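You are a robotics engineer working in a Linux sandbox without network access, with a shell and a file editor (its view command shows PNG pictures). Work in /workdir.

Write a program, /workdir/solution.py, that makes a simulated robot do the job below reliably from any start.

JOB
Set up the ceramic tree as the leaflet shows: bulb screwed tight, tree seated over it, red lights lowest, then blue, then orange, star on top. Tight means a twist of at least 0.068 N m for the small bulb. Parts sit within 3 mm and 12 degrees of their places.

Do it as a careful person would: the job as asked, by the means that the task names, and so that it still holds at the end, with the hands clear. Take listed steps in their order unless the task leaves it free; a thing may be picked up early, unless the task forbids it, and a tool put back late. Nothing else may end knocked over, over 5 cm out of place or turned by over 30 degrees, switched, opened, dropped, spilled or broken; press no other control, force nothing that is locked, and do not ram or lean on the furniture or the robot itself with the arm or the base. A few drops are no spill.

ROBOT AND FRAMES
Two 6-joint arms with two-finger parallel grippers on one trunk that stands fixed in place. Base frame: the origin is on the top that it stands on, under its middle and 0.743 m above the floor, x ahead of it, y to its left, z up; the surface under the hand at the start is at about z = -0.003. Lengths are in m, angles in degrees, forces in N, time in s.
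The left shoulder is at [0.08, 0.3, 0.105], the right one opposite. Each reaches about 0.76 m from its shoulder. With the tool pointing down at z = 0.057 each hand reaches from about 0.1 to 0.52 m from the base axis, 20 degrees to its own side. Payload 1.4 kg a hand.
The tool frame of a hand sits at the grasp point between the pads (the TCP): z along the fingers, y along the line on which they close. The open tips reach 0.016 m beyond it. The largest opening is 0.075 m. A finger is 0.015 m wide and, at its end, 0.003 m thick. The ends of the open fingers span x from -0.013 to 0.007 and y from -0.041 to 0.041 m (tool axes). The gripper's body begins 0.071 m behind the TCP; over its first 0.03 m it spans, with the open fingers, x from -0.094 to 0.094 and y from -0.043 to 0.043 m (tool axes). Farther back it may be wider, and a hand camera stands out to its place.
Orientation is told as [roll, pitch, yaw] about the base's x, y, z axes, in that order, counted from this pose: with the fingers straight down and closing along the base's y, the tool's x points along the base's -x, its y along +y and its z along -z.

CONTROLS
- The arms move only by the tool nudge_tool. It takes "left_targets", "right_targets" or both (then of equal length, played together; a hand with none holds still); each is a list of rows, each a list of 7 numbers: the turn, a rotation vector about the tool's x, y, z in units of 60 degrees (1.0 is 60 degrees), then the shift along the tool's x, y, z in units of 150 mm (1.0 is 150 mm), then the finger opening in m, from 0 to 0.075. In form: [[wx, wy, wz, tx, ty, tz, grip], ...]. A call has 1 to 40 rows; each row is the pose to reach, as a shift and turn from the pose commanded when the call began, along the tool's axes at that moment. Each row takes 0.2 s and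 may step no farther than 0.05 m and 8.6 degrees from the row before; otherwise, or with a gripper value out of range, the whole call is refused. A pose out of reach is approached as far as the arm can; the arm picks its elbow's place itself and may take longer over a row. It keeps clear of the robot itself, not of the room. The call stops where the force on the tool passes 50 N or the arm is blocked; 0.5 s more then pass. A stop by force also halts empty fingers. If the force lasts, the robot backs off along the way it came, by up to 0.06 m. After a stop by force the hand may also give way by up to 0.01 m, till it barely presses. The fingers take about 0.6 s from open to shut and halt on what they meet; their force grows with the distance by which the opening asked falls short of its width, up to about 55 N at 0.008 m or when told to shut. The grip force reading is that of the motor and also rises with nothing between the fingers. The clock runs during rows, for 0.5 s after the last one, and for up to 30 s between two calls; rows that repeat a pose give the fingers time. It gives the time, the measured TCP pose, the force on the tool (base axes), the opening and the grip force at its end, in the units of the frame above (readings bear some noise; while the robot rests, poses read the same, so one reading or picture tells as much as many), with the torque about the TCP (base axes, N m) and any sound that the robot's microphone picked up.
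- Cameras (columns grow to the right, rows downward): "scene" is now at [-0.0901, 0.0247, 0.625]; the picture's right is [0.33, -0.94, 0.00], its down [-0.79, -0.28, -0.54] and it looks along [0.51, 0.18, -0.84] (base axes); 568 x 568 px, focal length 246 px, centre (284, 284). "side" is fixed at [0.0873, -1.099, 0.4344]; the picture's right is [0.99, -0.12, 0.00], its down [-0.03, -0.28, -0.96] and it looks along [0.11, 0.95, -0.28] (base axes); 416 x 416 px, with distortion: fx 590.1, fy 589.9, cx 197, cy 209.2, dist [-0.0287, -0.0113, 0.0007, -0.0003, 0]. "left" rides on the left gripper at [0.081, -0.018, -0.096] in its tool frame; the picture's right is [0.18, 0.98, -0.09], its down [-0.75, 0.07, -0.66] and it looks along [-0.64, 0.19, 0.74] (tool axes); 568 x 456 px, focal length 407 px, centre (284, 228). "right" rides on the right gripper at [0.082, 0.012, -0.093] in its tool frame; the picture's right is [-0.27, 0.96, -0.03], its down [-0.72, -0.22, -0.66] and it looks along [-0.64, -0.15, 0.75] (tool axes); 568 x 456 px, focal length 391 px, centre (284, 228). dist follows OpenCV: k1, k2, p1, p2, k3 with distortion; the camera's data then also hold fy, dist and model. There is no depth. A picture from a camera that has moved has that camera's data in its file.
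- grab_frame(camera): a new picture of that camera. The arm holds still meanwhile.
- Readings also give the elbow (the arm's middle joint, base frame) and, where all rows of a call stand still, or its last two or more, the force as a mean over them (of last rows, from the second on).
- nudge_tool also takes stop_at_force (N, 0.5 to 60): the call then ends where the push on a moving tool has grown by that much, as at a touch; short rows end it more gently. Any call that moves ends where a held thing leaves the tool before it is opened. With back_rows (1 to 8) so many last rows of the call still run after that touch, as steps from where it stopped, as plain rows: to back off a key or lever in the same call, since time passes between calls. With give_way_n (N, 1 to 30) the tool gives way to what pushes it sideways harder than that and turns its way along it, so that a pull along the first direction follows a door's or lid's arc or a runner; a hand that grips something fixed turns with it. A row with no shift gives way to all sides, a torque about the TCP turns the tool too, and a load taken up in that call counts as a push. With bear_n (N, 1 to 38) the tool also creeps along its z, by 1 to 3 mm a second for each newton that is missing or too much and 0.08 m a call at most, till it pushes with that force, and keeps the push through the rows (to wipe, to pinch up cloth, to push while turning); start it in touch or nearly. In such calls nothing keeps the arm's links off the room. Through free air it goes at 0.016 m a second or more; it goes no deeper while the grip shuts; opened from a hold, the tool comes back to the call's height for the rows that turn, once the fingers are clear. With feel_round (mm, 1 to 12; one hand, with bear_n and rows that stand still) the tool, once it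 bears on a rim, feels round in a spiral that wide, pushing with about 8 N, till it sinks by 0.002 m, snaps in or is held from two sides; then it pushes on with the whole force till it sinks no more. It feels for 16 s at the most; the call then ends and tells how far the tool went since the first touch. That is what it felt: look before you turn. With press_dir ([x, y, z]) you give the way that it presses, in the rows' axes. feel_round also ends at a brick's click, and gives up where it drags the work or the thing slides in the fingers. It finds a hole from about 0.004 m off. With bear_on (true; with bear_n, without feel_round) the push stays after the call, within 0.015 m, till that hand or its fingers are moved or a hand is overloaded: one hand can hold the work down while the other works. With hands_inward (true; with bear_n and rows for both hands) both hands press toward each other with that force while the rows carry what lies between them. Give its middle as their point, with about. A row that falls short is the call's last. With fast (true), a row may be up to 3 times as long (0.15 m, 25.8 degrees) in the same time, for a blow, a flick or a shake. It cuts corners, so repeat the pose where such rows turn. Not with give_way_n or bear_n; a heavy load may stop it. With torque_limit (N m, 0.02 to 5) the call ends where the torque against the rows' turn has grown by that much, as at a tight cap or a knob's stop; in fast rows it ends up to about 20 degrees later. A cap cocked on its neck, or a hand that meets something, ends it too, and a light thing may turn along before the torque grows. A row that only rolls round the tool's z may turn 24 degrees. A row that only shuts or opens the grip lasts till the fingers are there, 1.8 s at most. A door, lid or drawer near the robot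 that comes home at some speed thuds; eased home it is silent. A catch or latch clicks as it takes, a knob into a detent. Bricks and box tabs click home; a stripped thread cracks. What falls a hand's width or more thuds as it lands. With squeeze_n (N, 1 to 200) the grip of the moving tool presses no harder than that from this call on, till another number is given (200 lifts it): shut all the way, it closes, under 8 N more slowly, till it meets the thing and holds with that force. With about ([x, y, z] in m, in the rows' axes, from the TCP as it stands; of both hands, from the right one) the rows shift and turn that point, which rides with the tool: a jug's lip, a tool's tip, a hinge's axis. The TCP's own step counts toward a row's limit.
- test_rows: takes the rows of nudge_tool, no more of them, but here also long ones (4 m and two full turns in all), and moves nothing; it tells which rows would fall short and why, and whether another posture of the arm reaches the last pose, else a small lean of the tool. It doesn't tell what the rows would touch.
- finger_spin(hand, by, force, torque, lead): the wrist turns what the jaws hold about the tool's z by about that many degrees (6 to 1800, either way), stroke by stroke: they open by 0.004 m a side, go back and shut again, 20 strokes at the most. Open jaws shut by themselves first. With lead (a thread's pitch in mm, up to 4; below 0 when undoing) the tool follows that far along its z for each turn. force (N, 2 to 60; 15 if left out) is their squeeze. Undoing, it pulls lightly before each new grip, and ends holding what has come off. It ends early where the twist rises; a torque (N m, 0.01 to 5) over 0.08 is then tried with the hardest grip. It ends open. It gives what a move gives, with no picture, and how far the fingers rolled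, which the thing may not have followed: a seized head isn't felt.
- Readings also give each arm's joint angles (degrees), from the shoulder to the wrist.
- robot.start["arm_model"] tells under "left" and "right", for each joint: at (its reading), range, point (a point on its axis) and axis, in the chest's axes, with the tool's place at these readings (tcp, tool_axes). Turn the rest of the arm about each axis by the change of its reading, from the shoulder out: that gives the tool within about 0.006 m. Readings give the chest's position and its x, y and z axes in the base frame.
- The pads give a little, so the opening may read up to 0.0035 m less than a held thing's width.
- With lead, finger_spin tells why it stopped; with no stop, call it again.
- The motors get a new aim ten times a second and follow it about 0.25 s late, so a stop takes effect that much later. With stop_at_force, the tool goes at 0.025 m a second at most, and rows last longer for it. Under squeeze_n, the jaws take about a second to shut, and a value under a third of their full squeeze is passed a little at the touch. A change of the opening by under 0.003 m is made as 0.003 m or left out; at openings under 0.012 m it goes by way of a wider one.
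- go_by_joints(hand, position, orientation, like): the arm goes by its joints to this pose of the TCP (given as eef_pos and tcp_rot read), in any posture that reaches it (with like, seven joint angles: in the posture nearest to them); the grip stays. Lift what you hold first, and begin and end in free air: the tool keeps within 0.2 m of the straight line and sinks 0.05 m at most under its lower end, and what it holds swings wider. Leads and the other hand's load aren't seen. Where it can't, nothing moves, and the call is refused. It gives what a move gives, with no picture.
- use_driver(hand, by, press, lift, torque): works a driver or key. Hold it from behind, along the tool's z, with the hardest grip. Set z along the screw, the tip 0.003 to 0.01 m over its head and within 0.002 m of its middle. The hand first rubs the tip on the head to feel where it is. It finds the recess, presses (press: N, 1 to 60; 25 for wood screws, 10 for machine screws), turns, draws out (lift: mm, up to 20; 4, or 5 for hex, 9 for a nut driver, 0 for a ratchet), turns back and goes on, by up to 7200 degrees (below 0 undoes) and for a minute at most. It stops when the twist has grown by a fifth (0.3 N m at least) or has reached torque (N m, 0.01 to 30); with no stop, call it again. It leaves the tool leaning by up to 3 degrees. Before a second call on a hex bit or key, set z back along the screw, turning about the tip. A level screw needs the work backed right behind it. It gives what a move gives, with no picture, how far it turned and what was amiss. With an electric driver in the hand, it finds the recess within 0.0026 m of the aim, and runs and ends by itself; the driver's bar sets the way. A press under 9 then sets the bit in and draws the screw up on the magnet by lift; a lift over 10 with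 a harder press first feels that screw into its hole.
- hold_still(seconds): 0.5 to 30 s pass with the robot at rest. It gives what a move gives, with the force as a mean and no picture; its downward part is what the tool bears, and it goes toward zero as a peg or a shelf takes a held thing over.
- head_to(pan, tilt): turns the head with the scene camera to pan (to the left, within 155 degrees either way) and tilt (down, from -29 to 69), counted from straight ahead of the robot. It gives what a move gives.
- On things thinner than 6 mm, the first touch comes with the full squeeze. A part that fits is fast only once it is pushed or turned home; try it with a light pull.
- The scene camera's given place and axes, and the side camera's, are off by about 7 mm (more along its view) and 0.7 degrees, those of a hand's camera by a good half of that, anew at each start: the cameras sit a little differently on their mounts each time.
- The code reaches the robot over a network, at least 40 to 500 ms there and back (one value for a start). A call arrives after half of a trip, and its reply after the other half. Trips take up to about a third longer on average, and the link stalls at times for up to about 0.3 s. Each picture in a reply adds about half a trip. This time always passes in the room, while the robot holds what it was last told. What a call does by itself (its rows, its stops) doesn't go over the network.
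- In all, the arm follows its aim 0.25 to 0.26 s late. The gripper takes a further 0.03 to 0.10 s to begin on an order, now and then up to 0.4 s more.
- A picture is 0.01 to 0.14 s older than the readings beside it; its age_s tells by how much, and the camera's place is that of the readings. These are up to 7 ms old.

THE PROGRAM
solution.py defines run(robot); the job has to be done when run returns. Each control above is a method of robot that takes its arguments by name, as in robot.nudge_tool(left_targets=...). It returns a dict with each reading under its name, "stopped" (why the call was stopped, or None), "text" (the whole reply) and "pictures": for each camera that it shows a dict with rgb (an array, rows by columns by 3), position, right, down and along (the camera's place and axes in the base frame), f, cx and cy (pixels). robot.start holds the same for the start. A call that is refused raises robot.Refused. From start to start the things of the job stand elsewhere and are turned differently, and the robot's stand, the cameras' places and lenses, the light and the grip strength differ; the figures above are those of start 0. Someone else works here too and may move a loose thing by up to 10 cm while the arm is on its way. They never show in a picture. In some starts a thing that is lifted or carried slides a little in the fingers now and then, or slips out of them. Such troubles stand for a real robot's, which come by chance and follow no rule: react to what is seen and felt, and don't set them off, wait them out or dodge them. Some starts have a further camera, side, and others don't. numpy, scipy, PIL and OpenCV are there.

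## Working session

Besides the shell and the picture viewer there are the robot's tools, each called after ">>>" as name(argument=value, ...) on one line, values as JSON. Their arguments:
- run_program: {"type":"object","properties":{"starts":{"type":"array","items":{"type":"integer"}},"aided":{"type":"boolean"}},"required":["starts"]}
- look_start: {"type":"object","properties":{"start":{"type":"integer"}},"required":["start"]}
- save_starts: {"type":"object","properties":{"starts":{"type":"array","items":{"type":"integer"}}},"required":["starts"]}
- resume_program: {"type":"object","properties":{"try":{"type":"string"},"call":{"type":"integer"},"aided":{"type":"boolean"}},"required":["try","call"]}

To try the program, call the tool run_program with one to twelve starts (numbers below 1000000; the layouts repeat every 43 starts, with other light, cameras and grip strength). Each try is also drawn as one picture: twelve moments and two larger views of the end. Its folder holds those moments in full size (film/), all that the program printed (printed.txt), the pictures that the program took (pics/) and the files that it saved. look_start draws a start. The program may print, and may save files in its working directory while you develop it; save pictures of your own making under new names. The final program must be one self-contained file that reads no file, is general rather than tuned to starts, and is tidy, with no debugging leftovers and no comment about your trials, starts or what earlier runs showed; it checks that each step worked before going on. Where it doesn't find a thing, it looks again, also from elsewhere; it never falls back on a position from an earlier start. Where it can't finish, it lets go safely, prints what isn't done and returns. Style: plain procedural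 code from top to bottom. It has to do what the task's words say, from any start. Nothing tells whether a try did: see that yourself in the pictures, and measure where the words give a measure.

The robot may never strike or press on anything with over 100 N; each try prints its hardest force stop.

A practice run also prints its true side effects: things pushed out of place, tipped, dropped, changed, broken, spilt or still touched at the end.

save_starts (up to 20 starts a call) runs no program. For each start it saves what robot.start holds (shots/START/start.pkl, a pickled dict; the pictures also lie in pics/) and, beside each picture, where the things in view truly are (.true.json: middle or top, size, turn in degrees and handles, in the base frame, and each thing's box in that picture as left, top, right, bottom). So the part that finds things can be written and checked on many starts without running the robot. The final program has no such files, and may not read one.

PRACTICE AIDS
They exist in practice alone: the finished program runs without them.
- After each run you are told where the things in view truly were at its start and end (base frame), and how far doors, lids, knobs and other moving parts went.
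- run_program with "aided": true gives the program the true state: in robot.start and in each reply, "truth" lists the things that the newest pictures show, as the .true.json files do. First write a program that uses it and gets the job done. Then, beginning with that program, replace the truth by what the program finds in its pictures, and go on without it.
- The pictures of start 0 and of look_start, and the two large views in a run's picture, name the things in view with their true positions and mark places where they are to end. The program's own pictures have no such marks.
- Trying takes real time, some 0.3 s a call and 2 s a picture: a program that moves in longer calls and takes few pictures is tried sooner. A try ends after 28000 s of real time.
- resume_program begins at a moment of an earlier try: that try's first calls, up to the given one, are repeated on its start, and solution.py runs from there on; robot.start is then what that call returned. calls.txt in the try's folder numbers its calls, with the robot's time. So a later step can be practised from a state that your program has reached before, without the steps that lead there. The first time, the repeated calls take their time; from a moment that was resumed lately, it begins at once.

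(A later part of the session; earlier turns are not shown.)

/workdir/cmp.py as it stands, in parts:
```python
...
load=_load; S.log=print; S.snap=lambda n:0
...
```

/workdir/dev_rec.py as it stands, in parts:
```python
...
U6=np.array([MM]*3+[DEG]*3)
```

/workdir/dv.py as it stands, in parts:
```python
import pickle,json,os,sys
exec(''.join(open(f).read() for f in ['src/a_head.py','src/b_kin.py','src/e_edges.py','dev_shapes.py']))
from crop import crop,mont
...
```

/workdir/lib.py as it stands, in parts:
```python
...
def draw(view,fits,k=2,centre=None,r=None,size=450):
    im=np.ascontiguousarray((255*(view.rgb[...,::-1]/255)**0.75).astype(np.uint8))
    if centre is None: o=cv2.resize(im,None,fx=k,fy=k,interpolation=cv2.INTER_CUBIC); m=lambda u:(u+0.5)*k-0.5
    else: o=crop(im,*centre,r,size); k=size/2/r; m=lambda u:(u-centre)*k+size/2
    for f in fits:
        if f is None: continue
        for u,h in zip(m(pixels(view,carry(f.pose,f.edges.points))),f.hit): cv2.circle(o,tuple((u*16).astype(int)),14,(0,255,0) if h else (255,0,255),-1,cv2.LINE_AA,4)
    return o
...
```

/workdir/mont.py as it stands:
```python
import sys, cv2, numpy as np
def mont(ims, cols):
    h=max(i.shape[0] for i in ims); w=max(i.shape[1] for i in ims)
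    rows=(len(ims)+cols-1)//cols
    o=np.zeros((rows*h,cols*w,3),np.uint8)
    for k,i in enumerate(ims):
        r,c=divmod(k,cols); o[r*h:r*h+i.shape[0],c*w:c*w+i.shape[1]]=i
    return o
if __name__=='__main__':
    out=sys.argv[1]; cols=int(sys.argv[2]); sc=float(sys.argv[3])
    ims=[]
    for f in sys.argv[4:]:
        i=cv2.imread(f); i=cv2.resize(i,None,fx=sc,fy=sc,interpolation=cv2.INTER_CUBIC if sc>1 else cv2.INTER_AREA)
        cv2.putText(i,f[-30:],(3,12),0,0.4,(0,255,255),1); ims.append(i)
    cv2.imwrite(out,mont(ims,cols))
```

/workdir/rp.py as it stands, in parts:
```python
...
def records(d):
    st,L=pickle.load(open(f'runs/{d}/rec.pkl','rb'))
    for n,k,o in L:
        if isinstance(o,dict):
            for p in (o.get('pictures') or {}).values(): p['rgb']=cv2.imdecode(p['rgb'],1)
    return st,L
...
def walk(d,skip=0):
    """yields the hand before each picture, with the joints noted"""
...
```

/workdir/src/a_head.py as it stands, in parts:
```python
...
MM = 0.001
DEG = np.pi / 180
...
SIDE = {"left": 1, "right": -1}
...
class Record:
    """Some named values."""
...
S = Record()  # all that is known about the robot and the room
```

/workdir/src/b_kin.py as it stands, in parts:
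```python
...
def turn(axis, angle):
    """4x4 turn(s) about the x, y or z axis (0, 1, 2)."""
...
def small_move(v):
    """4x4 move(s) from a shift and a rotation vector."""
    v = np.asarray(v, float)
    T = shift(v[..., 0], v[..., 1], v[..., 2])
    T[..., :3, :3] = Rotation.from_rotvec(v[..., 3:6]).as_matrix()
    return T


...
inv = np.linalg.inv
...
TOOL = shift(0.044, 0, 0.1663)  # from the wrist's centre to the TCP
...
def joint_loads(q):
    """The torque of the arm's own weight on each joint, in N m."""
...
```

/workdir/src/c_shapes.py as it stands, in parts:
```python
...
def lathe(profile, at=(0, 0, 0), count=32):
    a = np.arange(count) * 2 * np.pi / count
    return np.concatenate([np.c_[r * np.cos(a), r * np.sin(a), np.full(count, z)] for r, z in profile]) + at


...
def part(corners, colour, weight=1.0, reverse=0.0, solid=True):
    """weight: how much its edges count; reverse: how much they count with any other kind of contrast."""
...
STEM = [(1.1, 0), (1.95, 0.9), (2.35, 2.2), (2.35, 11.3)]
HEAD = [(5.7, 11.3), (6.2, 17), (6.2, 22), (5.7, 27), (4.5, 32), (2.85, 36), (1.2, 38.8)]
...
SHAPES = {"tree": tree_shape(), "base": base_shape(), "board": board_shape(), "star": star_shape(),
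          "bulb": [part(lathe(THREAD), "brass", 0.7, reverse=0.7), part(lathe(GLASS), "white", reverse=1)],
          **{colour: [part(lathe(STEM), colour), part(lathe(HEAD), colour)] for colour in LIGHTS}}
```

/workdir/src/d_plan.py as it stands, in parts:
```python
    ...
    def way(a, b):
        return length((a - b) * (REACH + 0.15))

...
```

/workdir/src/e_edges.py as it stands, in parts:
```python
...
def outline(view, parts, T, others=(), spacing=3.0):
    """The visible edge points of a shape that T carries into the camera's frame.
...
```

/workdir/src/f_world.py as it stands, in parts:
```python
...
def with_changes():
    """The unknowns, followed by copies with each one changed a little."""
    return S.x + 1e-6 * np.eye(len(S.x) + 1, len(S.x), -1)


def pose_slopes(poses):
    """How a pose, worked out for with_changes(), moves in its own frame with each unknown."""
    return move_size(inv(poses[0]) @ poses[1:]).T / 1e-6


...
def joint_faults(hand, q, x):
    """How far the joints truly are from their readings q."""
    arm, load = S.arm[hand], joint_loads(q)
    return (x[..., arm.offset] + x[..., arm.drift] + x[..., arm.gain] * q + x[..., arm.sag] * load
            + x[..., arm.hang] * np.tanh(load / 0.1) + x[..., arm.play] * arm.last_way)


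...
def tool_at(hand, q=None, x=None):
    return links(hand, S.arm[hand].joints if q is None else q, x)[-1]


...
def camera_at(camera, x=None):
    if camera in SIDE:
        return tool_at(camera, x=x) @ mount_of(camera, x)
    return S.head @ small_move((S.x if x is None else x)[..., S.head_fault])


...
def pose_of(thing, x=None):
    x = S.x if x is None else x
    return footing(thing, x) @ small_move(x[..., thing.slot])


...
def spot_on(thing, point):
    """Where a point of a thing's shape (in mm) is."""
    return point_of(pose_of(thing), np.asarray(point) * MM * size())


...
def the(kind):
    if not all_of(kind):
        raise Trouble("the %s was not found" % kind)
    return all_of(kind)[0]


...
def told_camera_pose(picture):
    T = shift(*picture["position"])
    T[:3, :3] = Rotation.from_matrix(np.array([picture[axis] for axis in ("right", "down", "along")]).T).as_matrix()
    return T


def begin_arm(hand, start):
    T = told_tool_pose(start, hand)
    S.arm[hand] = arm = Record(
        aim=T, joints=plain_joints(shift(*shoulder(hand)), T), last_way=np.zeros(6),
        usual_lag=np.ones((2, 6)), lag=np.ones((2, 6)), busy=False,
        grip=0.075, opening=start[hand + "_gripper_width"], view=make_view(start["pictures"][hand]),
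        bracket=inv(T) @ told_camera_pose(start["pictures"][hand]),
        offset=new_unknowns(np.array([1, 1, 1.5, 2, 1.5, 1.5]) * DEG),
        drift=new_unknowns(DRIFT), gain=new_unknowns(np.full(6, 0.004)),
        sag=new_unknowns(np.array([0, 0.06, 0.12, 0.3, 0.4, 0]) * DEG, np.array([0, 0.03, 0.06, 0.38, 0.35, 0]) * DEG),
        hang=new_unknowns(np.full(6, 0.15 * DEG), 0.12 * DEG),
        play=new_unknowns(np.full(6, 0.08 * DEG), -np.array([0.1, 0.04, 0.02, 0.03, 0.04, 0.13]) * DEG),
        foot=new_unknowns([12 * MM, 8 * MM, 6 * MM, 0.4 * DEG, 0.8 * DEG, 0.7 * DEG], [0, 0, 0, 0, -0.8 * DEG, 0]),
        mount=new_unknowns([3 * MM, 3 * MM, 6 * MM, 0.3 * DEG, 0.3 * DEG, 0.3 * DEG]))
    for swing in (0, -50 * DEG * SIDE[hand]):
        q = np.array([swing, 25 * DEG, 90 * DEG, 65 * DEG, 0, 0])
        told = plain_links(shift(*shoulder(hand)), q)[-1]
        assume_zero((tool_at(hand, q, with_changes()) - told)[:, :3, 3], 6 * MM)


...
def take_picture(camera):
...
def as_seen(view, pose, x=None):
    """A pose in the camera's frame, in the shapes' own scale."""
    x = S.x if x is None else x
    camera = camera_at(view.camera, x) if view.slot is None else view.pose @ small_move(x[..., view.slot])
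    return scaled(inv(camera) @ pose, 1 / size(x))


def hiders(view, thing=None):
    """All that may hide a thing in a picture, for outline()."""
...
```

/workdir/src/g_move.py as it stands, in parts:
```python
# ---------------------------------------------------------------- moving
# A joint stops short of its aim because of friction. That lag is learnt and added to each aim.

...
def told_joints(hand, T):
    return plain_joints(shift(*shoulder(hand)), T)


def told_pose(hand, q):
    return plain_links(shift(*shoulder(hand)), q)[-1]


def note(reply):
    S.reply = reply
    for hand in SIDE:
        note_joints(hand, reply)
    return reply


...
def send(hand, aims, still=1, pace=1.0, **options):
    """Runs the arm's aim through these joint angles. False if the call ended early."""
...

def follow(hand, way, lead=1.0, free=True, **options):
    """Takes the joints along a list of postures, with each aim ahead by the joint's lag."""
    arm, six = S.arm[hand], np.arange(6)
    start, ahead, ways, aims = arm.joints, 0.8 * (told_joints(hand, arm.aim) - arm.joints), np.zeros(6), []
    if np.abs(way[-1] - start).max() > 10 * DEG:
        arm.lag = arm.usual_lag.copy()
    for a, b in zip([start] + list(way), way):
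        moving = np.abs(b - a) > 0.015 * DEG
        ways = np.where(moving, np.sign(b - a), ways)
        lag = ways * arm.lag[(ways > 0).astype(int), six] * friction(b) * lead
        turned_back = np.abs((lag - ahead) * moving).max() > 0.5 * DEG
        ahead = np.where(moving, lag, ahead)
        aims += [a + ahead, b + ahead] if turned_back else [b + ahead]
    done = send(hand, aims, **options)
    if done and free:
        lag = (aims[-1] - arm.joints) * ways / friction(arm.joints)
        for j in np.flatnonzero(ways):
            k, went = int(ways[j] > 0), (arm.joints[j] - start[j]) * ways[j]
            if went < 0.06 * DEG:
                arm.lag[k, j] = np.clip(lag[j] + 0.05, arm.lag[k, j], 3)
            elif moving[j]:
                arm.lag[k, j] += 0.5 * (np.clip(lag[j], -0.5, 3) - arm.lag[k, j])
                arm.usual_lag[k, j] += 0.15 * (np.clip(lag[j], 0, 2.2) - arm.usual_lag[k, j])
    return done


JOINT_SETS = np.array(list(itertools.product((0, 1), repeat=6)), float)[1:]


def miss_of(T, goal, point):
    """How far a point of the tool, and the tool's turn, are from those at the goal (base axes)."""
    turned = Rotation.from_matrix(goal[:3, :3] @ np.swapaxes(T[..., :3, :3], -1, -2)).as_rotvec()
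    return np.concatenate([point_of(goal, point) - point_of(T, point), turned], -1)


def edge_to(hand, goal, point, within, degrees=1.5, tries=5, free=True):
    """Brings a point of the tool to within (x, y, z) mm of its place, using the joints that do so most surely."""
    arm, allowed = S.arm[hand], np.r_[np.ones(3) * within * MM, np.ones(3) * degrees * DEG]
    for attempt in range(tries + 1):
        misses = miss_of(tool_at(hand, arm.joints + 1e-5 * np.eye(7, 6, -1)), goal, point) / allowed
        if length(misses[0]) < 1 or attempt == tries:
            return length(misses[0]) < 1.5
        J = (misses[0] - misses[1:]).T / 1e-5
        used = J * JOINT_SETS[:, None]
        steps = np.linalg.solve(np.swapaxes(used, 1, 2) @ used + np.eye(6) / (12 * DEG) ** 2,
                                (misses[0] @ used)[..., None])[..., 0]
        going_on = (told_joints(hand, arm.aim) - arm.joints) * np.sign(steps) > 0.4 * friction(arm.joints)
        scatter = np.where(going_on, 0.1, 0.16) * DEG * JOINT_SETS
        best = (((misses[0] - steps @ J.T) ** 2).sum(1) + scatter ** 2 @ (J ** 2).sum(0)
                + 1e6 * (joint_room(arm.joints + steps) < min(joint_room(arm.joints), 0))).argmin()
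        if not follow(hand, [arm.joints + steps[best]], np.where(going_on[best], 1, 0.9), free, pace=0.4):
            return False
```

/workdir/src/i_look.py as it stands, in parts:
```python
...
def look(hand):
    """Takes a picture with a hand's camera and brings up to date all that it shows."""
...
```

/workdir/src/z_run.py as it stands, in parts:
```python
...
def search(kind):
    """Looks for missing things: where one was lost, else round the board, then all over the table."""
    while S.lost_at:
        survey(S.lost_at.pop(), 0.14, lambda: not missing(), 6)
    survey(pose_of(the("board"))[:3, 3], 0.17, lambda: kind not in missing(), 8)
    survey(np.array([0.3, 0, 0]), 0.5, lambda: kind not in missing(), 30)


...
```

View /workdir/view/a.png

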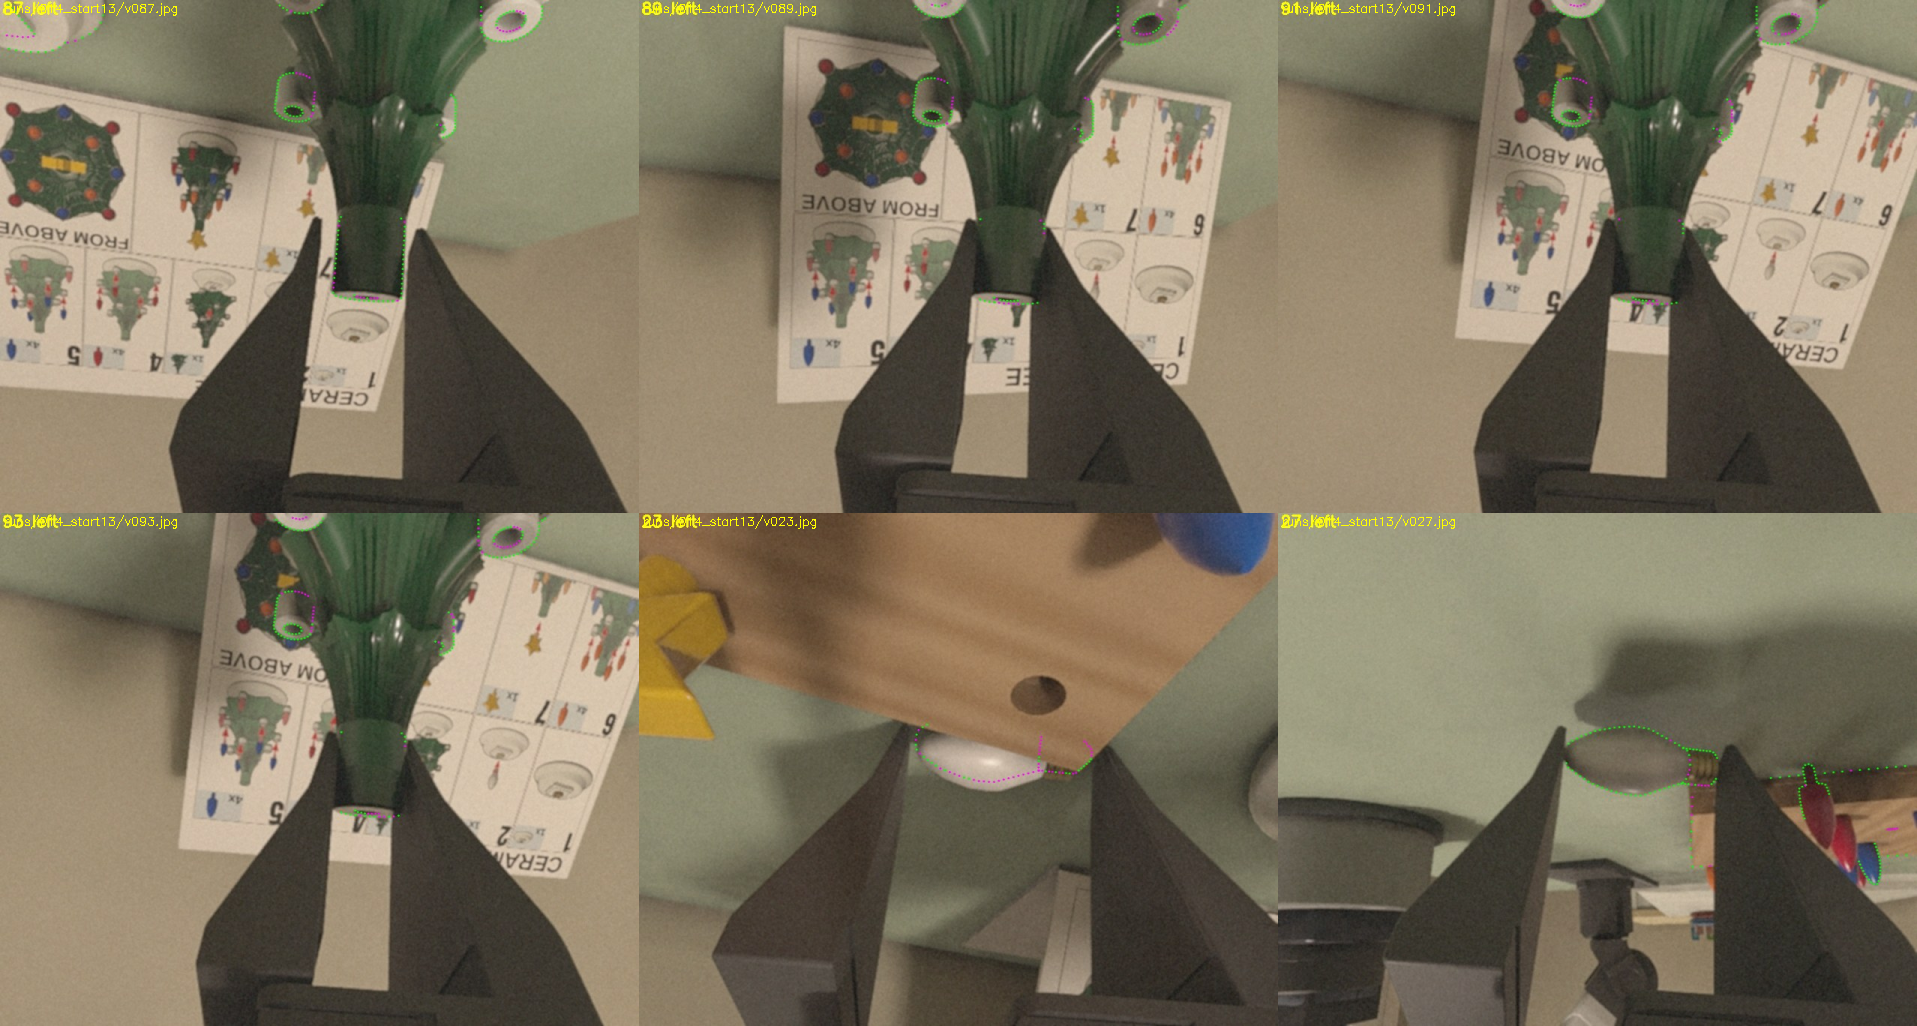

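View /workdir/runs/014_start13/film.png

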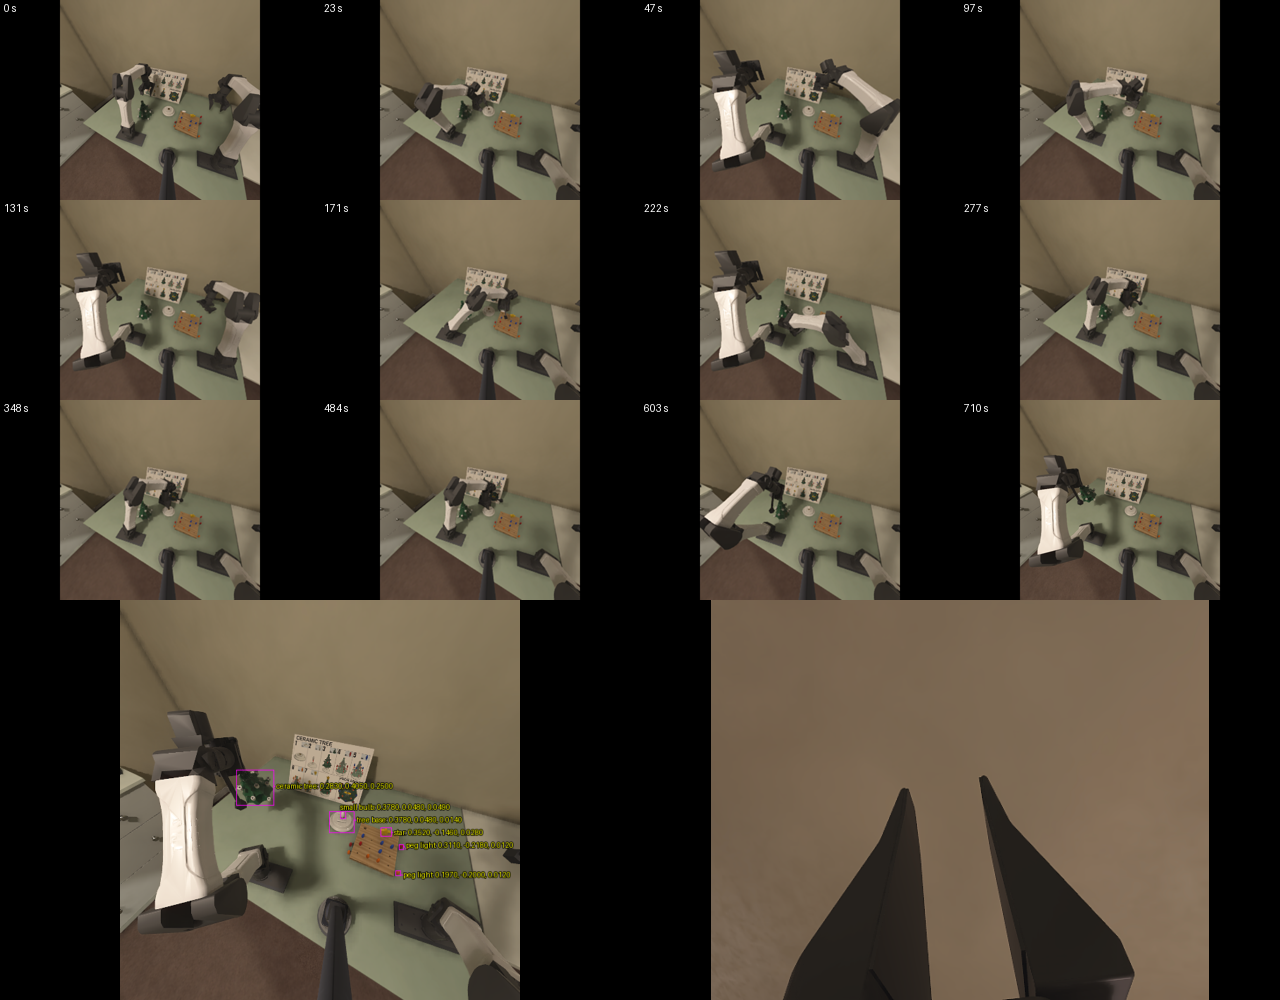

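```bash
cd /workdir && cat > t.py <<'E'
from rp import *
for d,sn in (('014_start13',53),('014_start4',41)):
  st,L=records(d)
  load(f'runs/{d}/snap_{sn:04d}.pkl')
  aim={h:S.arm[h].aim for h in SIDE}; D={h:[] for h in SIDE}
  for i,(n,a,o) in enumerate(L):
    if i<sn: continue
    if n=='nudge_tool':
        h='left' if 'left_targets' in a else 'right'
        r=np.array(a[h+'_targets'][-1]); aim[h]=aim[h]@small_move(np.r_[r[3:6]*.15,r[:3]*60*DEG]); q0=S.arm[h].joints; note(o)
        q=S.arm[h].joints; P=told_pose(h,q+1e-6*np.eye(7,6,-1)); J=np.array([miss_of(P[0],p,(0,0,0)) for p in P[1:]])/1e-6
        D[h].append(np.r_[i,told_joints(h,aim[h])-q,J@np.r_[o[h+'_force'],o[h+'_ft_torque']],-J[:,2],q-q0,joint_loads(q)])
  for h in SIDE:
    A=np.array(D[h]); print(d,h,len(A),'k',[(-np.polyfit(A[:,1+j],A[:,7+j],1)).round(2).tolist() for j in range(6)],'res',[np.std(A[:,7+j]-np.polyval(np.polyfit(A[:,1+j],A[:,7+j],1),A[:,1+j])).round(2).item() for j in range(6)])
  A=np.array(D['left']); a,b=(355,446) if '13' in d else (208,226)
  A=A[(A[:,0]>=a)&(A[:,0]<b)]
  for j in range(6):
    m=np.abs(A[:,19+j])>0.1*DEG; X=np.c_[-A[m,13+j],np.sign(A[m,19+j])]; c=np.linalg.lstsq(X,A[m,1+j],rcond=1e-4)[0]; print(j,m.sum(),'W/k %.3f fric %.2f lever %.3f own %.2f res %.2f'%(c[0],c[1]/DEG,A[m,13+j].mean(),A[m,25+j].mean(),np.std(X@c-A[m,1+j])/DEG))
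E
python t.py
```

```text
014_start13 left 201 k [[18.24, -0.06], [36.33, -0.32], [54.66, 0.19], [8.06, -0.03], [8.45, 0.02], [-0.12, 0.01]] res [0.3, 1.5, 0.59, 0.71, 0.12, 0.09]
014_start13 right 27 k [[-11.81, -0.2], [5.33, 0.07], [34.78, -0.01], [-5.6, -0.04], [2.32, 0.07], [1.8, -0.02]] res [0.5, 0.7, 0.66, 0.51, 0.13, 0.08]
0 20 W/k 0.000 fric 0.24 lever 0.000 own 0.00 res 0.26
1 27 W/k 0.079 fric 0.82 lever 0.304 own 5.83 res 0.65
2 40 W/k 0.151 fric 0.77 lever 0.276 own 5.00 res 0.92
3 33 W/k 0.717 fric 0.84 lever 0.053 own 0.80 res 1.61
4 25 W/k 0.712 fric 0.57 lever 0.046 own 0.27 res 0.75
5 24 W/k -1.569 fric 0.59 lever -0.005 own 0.00 res 0.41
014_start4 left 211 k [[27.94, -0.11], [12.77, 0.39], [49.96, 0.21], [-12.47, -0.01], [4.51, -0.01], [0.14, 0.01]] res [0.25, 0.64, 0.35, 0.47, 0.11, 0.08]
014_start4 right 23 k [[4.67, 0.0], [18.21, 0.17], [26.97, 0.06], [-4.74, 0.05], [-1.59, 0.02], [4.88, 0.0]] res [0.21, 0.56, 0.52, 0.34, 0.08, 0.05]
0 1 W/k 0.000 fric 0.06 lever 0.000 own 0.00 res 0.00
1 7 W/k 0.027 fric 0.70 lever 0.309 own 4.77 res 0.11
2 5 W/k 0.045 fric 0.86 lever 0.330 own 5.51 res 0.21
3 7 W/k 0.155 fric 0.83 lever 0.098 own 1.08 res 0.20
4 4 W/k 0.710 fric -0.04 lever -0.024 own -0.15 res 0.11
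5 4 W/k 4.234 fric 0.66 lever -0.000 own 0.00 res 0.08
```

```bash
cd /workdir && python - <<'E'
import re
def sub(f,a,b,n=1):
    s=open('src/'+f).read(); assert s.count(a)>=1,(f,a); assert n==0 or s.count(a)==n,(f,a,s.count(a)); open('src/'+f,'w').write(s.replace(a,b))
open('ed.py','w').write('''def sub(f,a,b,n=1):
    s=open('/workdir/src/'+f).read(); assert s.count(a)>=1,(f,a); assert n==0 or s.count(a)==n,(f,a,s.count(a)); open('/workdir/src/'+f,'w').write(s.replace(a,b))
def fn(f,name,new):
    """replace a top-level function"""
    import re
    s=open('/workdir/src/'+f).read(); m=re.search(r'^def %s\\(.*?(?=\\n\\n\\n|\\n*\\Z)'%name,s,re.S|re.M); assert m,(f,name)
    e=m.end()+(3 if not new.strip() else 0)
    open('/workdir/src/'+f,'w').write(s[:m.start()]+new.strip('\\n')+s[e:])
''')
from ed import *
fn('b_kin.py','joint_loads','''
def levers(q):
    """How far the TCP sinks for a radian of each joint."""
    fore, pitch = q[..., 1] + q[..., 2], q[..., 1] + q[..., 2] + q[..., 3]
    x, y, z = np.moveaxis((turn(0, q[..., 4]) @ turn(2, q[..., 5]) @ TOOL)[..., :3, 3], -1, 0)
    wrist = x * np.cos(pitch) + (0.074 + z) * np.sin(pitch)
    elbow = wrist + 0.245 * np.sin(fore) - 0.06 * np.cos(fore)
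    roll = -TOOL[0, 3] * np.sin(q[..., 5]) * np.sin(pitch) - x * np.sin(q[..., 4]) * np.cos(pitch)
    return np.stack([0 * x, elbow + 0.264 * np.sin(q[..., 1]), elbow, wrist, -y * np.cos(pitch), roll], -1)


def joint_loads(q, weight=0.0):
    """The torque on each joint, in N m, from the arm's own weight and from one that it holds."""
    fore, pitch = q[..., 1] + q[..., 2], q[..., 1] + q[..., 2] + q[..., 3]
    wrist = (1.0 + 0.67 * np.cos(q[..., 4])) * np.sin(pitch) - 0.23 * np.cos(pitch)
    elbow = wrist + 4.7 * np.sin(fore) - 1.4 * np.cos(fore)
    lift, lean = elbow + 8.25 * np.sin(q[..., 1]), 0.67 * np.sin(q[..., 4]) * np.cos(pitch)
    return np.stack([0 * lift, lift, elbow, wrist, lean, 0 * lift], -1) + (weight * levers(q) if weight else 0)
''')
sub('f_world.py','arm, load = S.arm[hand], joint_loads(q)','arm, load = S.arm[hand], joint_loads(q, S.arm[hand].weight)')
sub('f_world.py','busy=False,','weight=0.0, busy=[],')
fn('g_move.py','friction','''
STIFFNESS = np.array([80, 85, 52, 10, 10, 10])  # N m for a radian


def friction(hand, q):
    loads = np.abs(joint_loads(q, S.arm[hand].weight))
    return ((0.27, 0.3, 0.3, 0.45, 0.55, 0.55) + (0, 0.1, 0.09, 0.35, 0.7, 0) * loads) * DEG


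def droop(hand, q):
    """How far the joints give under the weight that the hand holds."""
    return S.arm[hand].weight * levers(q) / STIFFNESS


def pull_of(hand):
    """How far each joint is short of where it would be without friction."""
    arm = S.arm[hand]
    return told_joints(hand, arm.aim) + droop(hand, arm.joints) - arm.joints
''')
fn('g_move.py','follow','''
def follow(hand, way, lead=1.0, free=True, **options):
    """Takes the joints along a list of postures, with each aim ahead by the joint's lag."""
    arm, six = S.arm[hand], np.arange(6)
    start, ahead, ways, aims = arm.joints, 0.8 * pull_of(hand), np.zeros(6), []
    if np.abs(way[-1] - start).max() > 10 * DEG:
        arm.lag = arm.usual_lag.copy()
    for a, b in zip([start] + list(way), way):
        moving = np.abs(b - a) > 0.015 * DEG
        ways = np.where(moving, np.sign(b - a), ways)
        lag = ways * arm.lag[(ways > 0).astype(int), six] * friction(hand, b) * lead
        turned_back = np.abs((lag - ahead) * moving).max() > 0.5 * DEG
        ahead = np.where(moving, lag, ahead)
        aims += [q + ahead - droop(hand, q) for q in ([a, b] if turned_back else [b])]
    done = send(hand, aims, **options)
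    if done and free:
        if arm.weight:
            give = levers(arm.joints) / STIFFNESS * (np.abs(arm.joints - start) > 0.3 * DEG)
            arm.weight = np.clip(arm.weight + give @ (ahead - pull_of(hand)) / (give @ give + 2e-5), 1, 12)
        lag = pull_of(hand) * ways / friction(hand, arm.joints)
        for j in np.flatnonzero(ways):
            k, went = int(ways[j] > 0), (arm.joints[j] - start[j]) * ways[j]
            if went < 0.06 * DEG:
                arm.lag[k, j] = np.clip(lag[j] + 0.05, arm.lag[k, j], 3)
            elif moving[j]:
                arm.lag[k, j] += 0.5 * (np.clip(lag[j], -0.5, 3) - arm.lag[k, j])
                arm.usual_lag[k, j] += 0.15 * (np.clip(lag[j], 0, 2.2) - arm.usual_lag[k, j])
    return done
''')
sub('g_move.py','going_on = (told_joints(hand, arm.aim) - arm.joints) * np.sign(steps) > 0.4 * friction(arm.joints)','going_on = pull_of(hand) * np.sign(steps) > 0.4 * friction(hand, arm.joints)')
sub('c_shapes.py','[part(lathe(STEM), colour), part(lathe(HEAD), colour)] for colour','[part(lathe(profile), colour, reverse=0.6) for profile in (STEM, HEAD)] for colour')
E
cat > t.py <<'E'
from rp import *
q=np.array([.3,.4,1.2,.9,.5,.7]); P=told_pose('left',q+1e-6*np.eye(7,6,-1)); print((P[0,2,3]-P[1:,2,3])/1e-6,levers(q))
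E
python t.py; R=runs/014_start13; python mont.py view/a.png 3 0.7 $R/v019.jpg $R/v020.jpg $R/v021.jpg $R/v022.jpg $R/v069.jpg $R/v071.jpg
```

```text
[ 0.    0.46  0.36  0.11 -0.04 -0.  ] [ 0.    0.46  0.36  0.11 -0.04 -0.  ]
```

View /workdir/view/a.png

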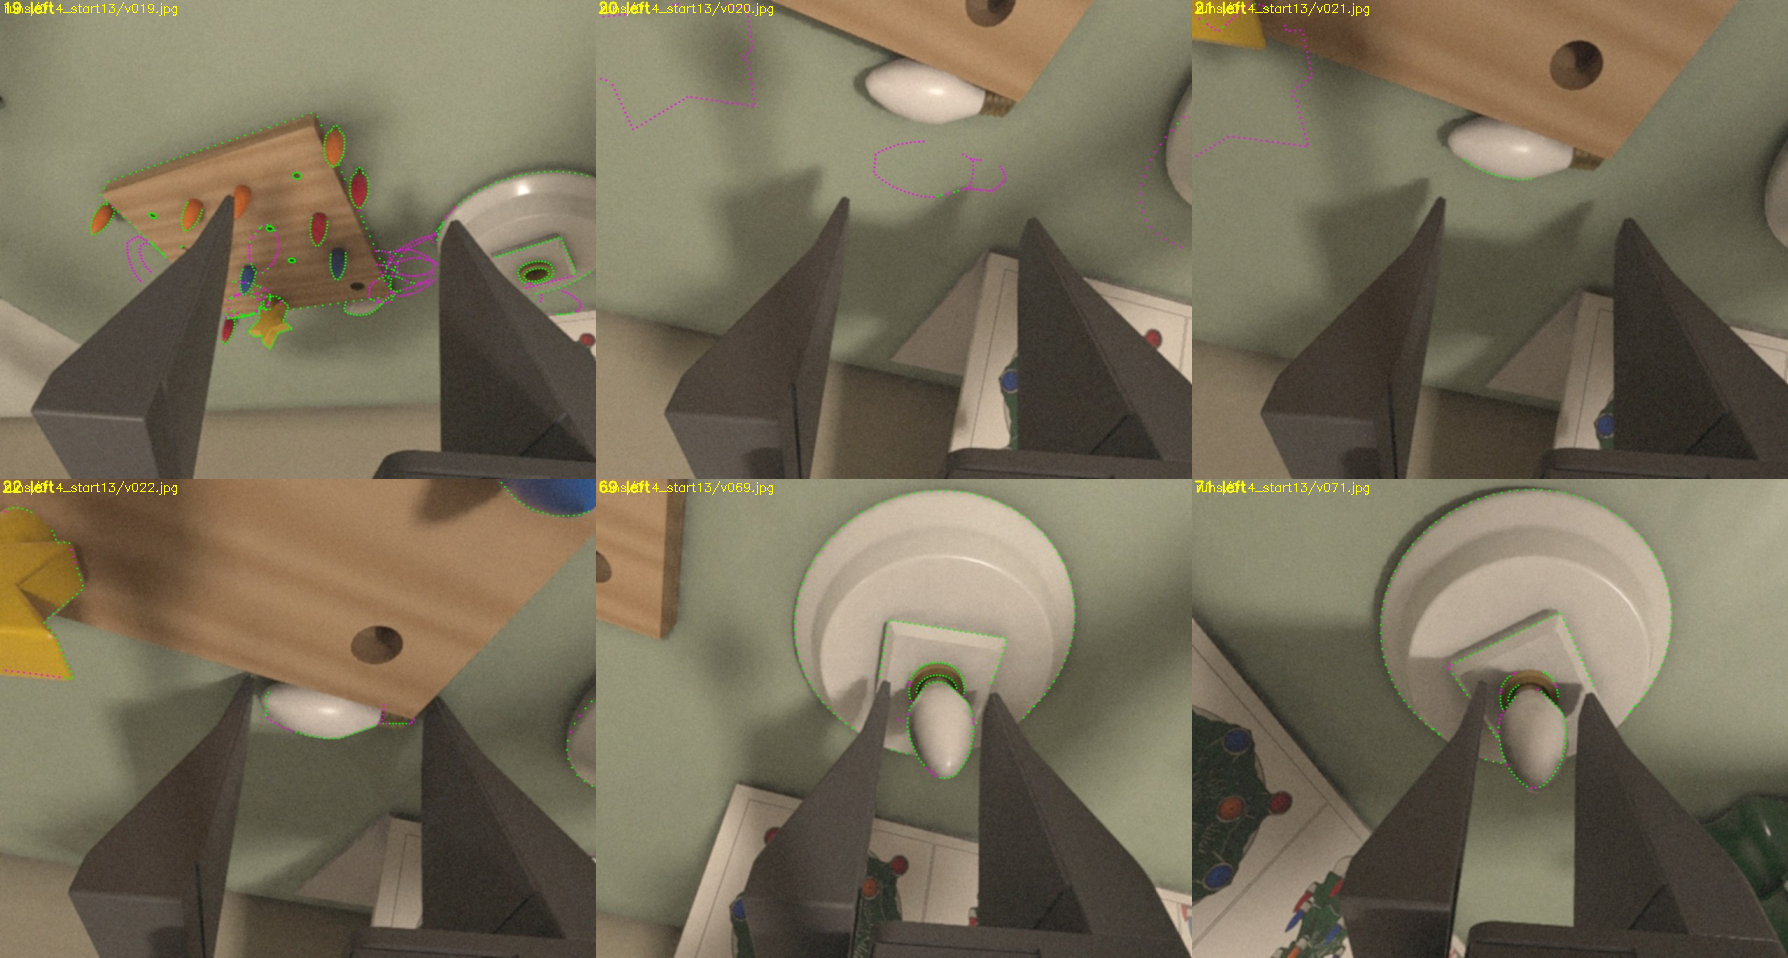

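```bash
cd /workdir && cat > t.py <<'E'
from rp import *
for d,sn in (('014_start13',53),('014_start4',41)):
  st,L=records(d)
  load(f'runs/{d}/snap_{sn:04d}.pkl'); k=0; A=[]
  for h in SIDE: S.arm[h].weight=0
  for i,(n,a,o) in enumerate(L):
    if n=='grab_frame':
        k+=1; h=a['camera']
        if h in SIDE:
            T=told_camera_pose(o['pictures'][h])@inv(S.arm[h].bracket); e=(told_joints(h,T)-S.arm[h].joints)/DEG; A.append(e)
            if np.abs(e).max()>.25 or '13' in d and 18<k<25: print(d,i+1,k,e,S.arm[h].joints/DEG,o['pictures'][h].get('age_s'),S.reply[h+'_force'])
    elif isinstance(o,dict): note(o)
  print(np.median(np.abs(A),0)); 
print({k:v for k,v in L[-3][2]['pictures']['left'].items() if k!='rgb'}, L[-3][2]['text'])
E
python t.py
```

```text
014_start13 53 19 [-0.03 -0.03 -0.02  0.08 -0.02 -0.04] [-59.19   8.7   94.21  68.9   -1.01 -18.9 ] 0.048 [-1.2, 1.3, -1.6]
014_start13 56 20 [ 0.03  0.11 -0.6   0.16  0.03 -0.06] [-45.91  61.72  26.82  83.31 -10.58 -46.7 ] 0.023 [-2.8, 4.1, -0.3]
014_start13 58 21 [-0.04  0.03 -0.09 -0.09 -0.03 -0.06] [-45.48  58.79  36.77  76.47 -10.12 -46.31] 0.048 [3.7, -3.8, 1.2]
014_start13 62 22 [-0.01 -0.01  0.04 -0.02 -0.01 -0.01] [-46.43  56.68  45.21  70.93 -10.29 -47.22] 0.039 [4.5, -2.0, 1.1]
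014_start13 66 23 [-0.03  0.01  0.01  0.01  0.03 -0.01] [-46.22  53.54  51.4   65.76 -10.78 -46.21] 0.036 [3.4, 0.1, 10.6]
014_start13 73 24 [-0.03  0.17 -0.22  0.21 -0.   -0.07] [-45.91  52.53  43.03  75.51  -9.19 -46.32] 0.031 [-3.6, 4.9, -1.3]
014_start13 110 37 [-0.01 -0.03  0.42 -0.15  0.02  0.01] [65.41 44.   61.06 72.07 56.5  89.92] 0.027 [-0.9, 0.6, 1.8]
014_start13 127 43 [ 0.01  0.04 -0.29  0.24  0.01  0.02] [65.6  42.98 55.19 79.09 56.7  90.01] 0.047 [-2.4, -4.9, -3.4]
[0.03 0.02 0.04 0.05 0.03 0.07]
014_start4 4 1 [-0.27 -0.02  0.05 -0.03 -0.28 -0.06] [ 25.41 -40.69 100.64  49.63  -0.42   0.5 ] 0.097 [0.5, -1.3, 1.1]
014_start4 10 3 [-0.17 -0.03  0.03  0.   -0.3  -0.01] [-24.57 -40.67 100.83  49.61   1.39  -0.08] 0.121 [0.0, 1.4, 2.1]
014_start4 12 4 [-0.28  0.02  0.02 -0.01 -0.43  0.  ] [-25.22 -40.68 100.84  49.63   0.81  -0.38] 0.111 [0.7, 0.5, 1.1]
014_start4 36 14 [-0.01 -0.12  0.27 -0.18 -0.08  0.11] [-54.41  42.27  54.01  80.23  10.89  83.11] 0.121 [-3.0, 2.8, -1.9]
014_start4 64 23 [ 0.01 -0.15  0.27 -0.21 -0.01  0.07] [ 52.14  33.7   71.29  76.21  -0.91 110.01] 0.12 [-0.7, -0.6, 0.8]
014_start4 66 24 [ 0.04 -0.09  0.43 -0.38  0.01 -0.03] [ 52.11  33.68  72.59  74.9   -0.92 110.1 ] 0.117 [-0.3, 0.5, 1.1]
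014_start4 113 34 [-0.01 -0.27  0.17 -0.21 -0.02 -0.25] [-40.81  20.53  93.81  64.99  -0.23 -40.31] 0.109 [1.9, -3.6, 0.2]
014_start4 231 59 [-0.06 -0.15  0.25 -0.2  -0.07  0.  ] [-38.2   -8.87 101.5   52.91  21.41  29.03] 0.105 [2.2, -0.8, 0.9]
014_start4 241 62 [ 0.01 -0.06  0.2  -0.25 -0.03  0.  ] [ -57.98   47.64   48.67   80.1     9.58 -103.2 ] 0.094 [-1.7, 4.0, -1.3]
014_start4 243 63 [ 0.   -0.09  0.2  -0.3  -0.05  0.  ] [ -58.15   47.02   55.59   73.39    9.68 -103.12] 0.12 [3.7, -4.0, 0.4]
014_start4 245 64 [-0.   -0.01  0.1  -0.3   0.06 -0.01] [ -58.17   46.92   59.11   70.2    10.3  -103.01] 0.098 [2.3, -3.5, 0.3]
014_start4 255 66 [-0.03 -0.12  0.25 -0.2  -0.03 -0.03] [ -57.88   47.12   52.02   77.      9.89 -102.59] 0.119 [-2.3, 2.4, -0.7]
014_start4 316 88 [ 0.   -0.1   0.15 -0.3   0.02 -0.08] [ -22.66    5.94  108.83   64.5     6.34 -106.31] 0.103 [2.6, -0.5, 0.7]
014_start4 364 102 [-0.05 -0.11  0.18 -0.27 -0.01 -0.13] [ -23.28    6.89  108.02   65.02    5.89 -105.6 ] 0.12 [2.5, -0.1, 0.6]
[0.03 0.04 0.09 0.13 0.04 0.04]
{'position': array([0.34, 0.05, 0.17]), 'right': array([-1.  , -0.02,  0.02]), 'down': array([-0.01,  0.85,  0.52]), 'along': array([-0.03,  0.52, -0.85]), 'f': 377.7, 'cx': 284.0, 'cy': 228.0, 'age_s': 0.122} taken
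```

```bash
cd /workdir && cat > t.py <<'E'
from rp import *
d,sn='014_start13',53
load(f'runs/{d}/snap_{sn:04d}.pkl')
for h in SIDE: S.arm[h].weight=0; S.arm[h].busy=[]
def show():
    a=S.arm['left']; sd=np.sqrt(S.P.diagonal())
    print('  off',S.x[a.offset]/DEG,sd[a.offset]/DEG,'gain',S.x[a.gain]*100,'foot',S.x[a.foot]/U6,'mount',S.x[a.mount]/U6)
show()
for k,h in walk(d,sn):
    x=with_changes(); J=pose_slopes(inv(camera_at(h,x))@pose_of(the('star'),x)); print(k,'sd',np.sqrt((J@S.P@J.T).diagonal())/U6, 'tool',tool_at(h)[:3,3]/MM,S.reply['left_eef_pos'],'bulb',spot_on(the('bulb'),(0,0,26.6))/MM)
    v=look(h); print('  ',[(t.kind,r,round(t.fit.share,2),round(t.fit.count),round(t.fit.surprise)) for t,r in v.shown.items() if t.fit]); show()
    if k>4: break
load(f'runs/{d}/snap_0341.pkl'); show()
st,L=records(d); print([t for t in L[55][2]['truth'] if 'bulb' in t['name']]); print(L[54][2]['text'])
E
python t.py
```

```text
  off [ 0.11  0.21 -1.18 -3.34  1.65 -0.94] [0.64 0.58 0.92 0.8  0.21 0.35] gain [ 0.05  0.12 -0.05 -0.05  0.1  -0.04] foot [-19.99   8.26   0.6    0.1   -0.94   0.07] mount [-2.92 -1.07 -3.53  0.21 -0.06 -0.15]
1 sd [2.25 2.35 3.2  0.81 0.7  0.85] tool [396.07 -66.68  49.86] [0.4075, -0.0601, 0.0511] bulb [398.29 -66.79   3.78]
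   [('base', None, np.float64(0.05), 1, 0), ('bulb', False, np.float64(0.02), 2, 3), ('star', False, np.float64(0.0), 0, 0)]
  off [ 0.11  0.21 -1.18 -3.34  1.65 -0.94] [0.64 0.58 0.92 0.8  0.21 0.35] gain [ 0.05  0.12 -0.05 -0.05  0.1  -0.04] foot [-19.99   8.26   0.6    0.1   -0.94   0.07] mount [-2.92 -1.07 -3.53  0.21 -0.06 -0.15]
2 sd [2.22 2.39 3.73 0.83 0.72 0.87] tool [397.52 -63.7   31.52] [0.4085, -0.0574, 0.0326] bulb [398.29 -66.79   3.78]
   [('bulb', False, np.float64(0.34), 24, 6), ('star', False, np.float64(0.01), 1, 0)]
  off [ 0.11  0.21 -1.18 -3.34  1.65 -0.94] [0.64 0.58 0.92 0.8  0.21 0.35] gain [ 0.05  0.12 -0.05 -0.05  0.1  -0.04] foot [-19.99   8.26   0.6    0.1   -0.94   0.07] mount [-2.92 -1.07 -3.53  0.21 -0.06 -0.15]
3 sd [1.95 1.99 3.63 0.82 0.71 0.85] tool [388.21 -64.95  11.9 ] [0.3986, -0.059, 0.0131] bulb [398.29 -66.79   3.78]
   [('bulb', True, np.float64(0.89), 25, 5), ('blue', True, np.float64(1.0), 19, 7), ('star', True, np.float64(0.71), 35, 12)]
  off [ 0.33 -0.01 -1.13 -3.69  1.78 -0.85] [0.63 0.57 0.91 0.77 0.2  0.32] gain [ 0.24  0.01  0.35 -0.17  0.1  -0.02] foot [-18.98   6.31   1.35   0.15  -1.1    0.18] mount [-2.91 -1.08 -3.5   0.19 -0.07 -0.15]
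4 sd [1.23 1.33 1.53 1.63 0.79 1.47] tool [395.25 -63.66  15.98] [0.4016, -0.0566, 0.0116] bulb [398.16 -66.61   3.15]
   [('bulb', True, np.float64(0.69), 35, 2)]
  off [ 0.29  0.05 -1.2  -3.68  1.76 -0.91] [0.63 0.56 0.91 0.77 0.2  0.31] gain [ 0.27  0.    0.37 -0.16  0.09 -0.01] foot [-18.93   6.56   1.33   0.13  -1.12   0.16] mount [-2.91 -1.07 -3.52  0.19 -0.08 -0.15]
5 sd [1.61 1.8  1.91 1.62 0.81 1.48] tool [387.1  -60.77  59.47] [0.3953, -0.0531, 0.0565] bulb [398.12 -66.49   3.16]
   [('base', None, np.float64(0.78), 13, 4), ('bulb', False, np.float64(0.21), 15, 6), ('star', True, np.float64(0.8), 39, 14)]
  off [ 0.34 -0.1  -0.99 -4.11  1.69 -1.  ] [0.63 0.56 0.91 0.75 0.19 0.31] gain [ 0.29 -0.02  0.53 -0.18  0.09  0.08] foot [-18.27   5.59   2.99   0.14  -1.12   0.19] mount [-2.86 -1.14 -3.53  0.16 -0.1  -0.15]
  off [ 0.55  0.32 -1.56 -3.63  1.53 -1.02] [0.62 0.44 0.71 0.48 0.15 0.22] gain [ 0.24  0.03  0.61 -0.15  0.09  0.06] foot [-22.97   5.43   1.7    0.03  -0.97   0.29] mount [-2.94 -1.   -3.31  0.17 -0.18 -0.12]
[{'name': 'small bulb', 'centre': [0.399, -0.07, 0.003], 'size': [0.022, 0.022, 0.053], 'yaw': 132.0, 'tilt': 80, 'foot_top_z': [-0.014, 0.02]}]
time: 155.6
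left_eef_pos: [0.4075, -0.0601, 0.0511]
left_tcp_rot: [1.2, -13.3, 1.4]
left_force: [-2.8, 4.1, -0.3]
left_mean force: [-2.73, 3.33, -0.98]
left_ft_torque: [-0.05, 0.0, -0.04]
left_gripper_width: 0.062
left_gripper_force: 0.2
left_joint angles: [45.9, 61.7, 0.0, 26.8, 83.3, 100.6, 46.7]
left_elbow: [0.2358, 0.1189, 0.2301]
right_eef_pos: [0.2801, -0.403, 0.3581]
right_tcp_rot: [0.0, -70.2, -25.1]
right_force: [0.8, 0.2, 2.7]
right_mean force: [0.91, 0.46, 1.42]
right_ft_torque: [-0.01, 0.06, 0.04]
right_gripper_width: 0.0752
right_gripper_force: 0.0
right_joint angles: [-24.9, -40.2, 0.0, 100.3, 49.8, 90.2, 0.1]
right_elbow: [-0.0761, -0.2371, 0.3072]
left joints allow a turn about the tool's z of: [0.0, -70.0]
chest position: [0.0, 0.0001, 0.105]
chest axes: [[1.0, 0.0, 0.0], [0.0, 1.0, 0.0], [0.0, 0.0, 1.0]]
head pan, tilt: [16.5, 47.5]
```

```bash
cd /workdir && cat > t.py <<'E'
from rp import *
d,sn='014_start13',53
load(f'runs/{d}/snap_{sn:04d}.pkl')
for h in SIDE: S.arm[h].weight=0; S.arm[h].busy=[]
ims=[]
for k,h in walk(d,sn):
    v=take_picture(h); fs=[]
    for t in S.things:
        T=as_seen(v,pose_of(t)); e=outline(v,SHAPES[t.kind],T,hiders(v,t)); fs.append(Record(pose=T,edges=e,hit=np.ones(len(e.points),bool)))
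    ims.append(draw(v,fs,1.1))
    if k>5: break
cv2.imwrite('view/a.png',np.vstack([np.hstack(ims[:3]),np.hstack(ims[3:])]))
st,L=records(d)
for i in (52,55,57,61,65,72): print([(t['name'],t['centre']) for t in L[i][2]['truth'] if 'bulb' in t['name'] or 'star' in t['name'] or 'board' in t['name']])
E
python t.py
```

```text
[('star', [0.354, -0.147, 0.028]), ('small bulb', [0.399, -0.07, 0.003])]
[('star', [0.354, -0.147, 0.028]), ('small bulb', [0.399, -0.07, 0.003])]
[('star', [0.354, -0.147, 0.028]), ('small bulb', [0.399, -0.07, 0.003])]
[('star', [0.354, -0.147, 0.028]), ('small bulb', [0.4, -0.067, 0.003])]
[('star', [0.354, -0.147, 0.028]), ('small bulb', [0.4, -0.067, 0.003])]
[('star', [0.352, -0.146, 0.028]), ('small bulb', [0.399, -0.061, 0.047])]
```

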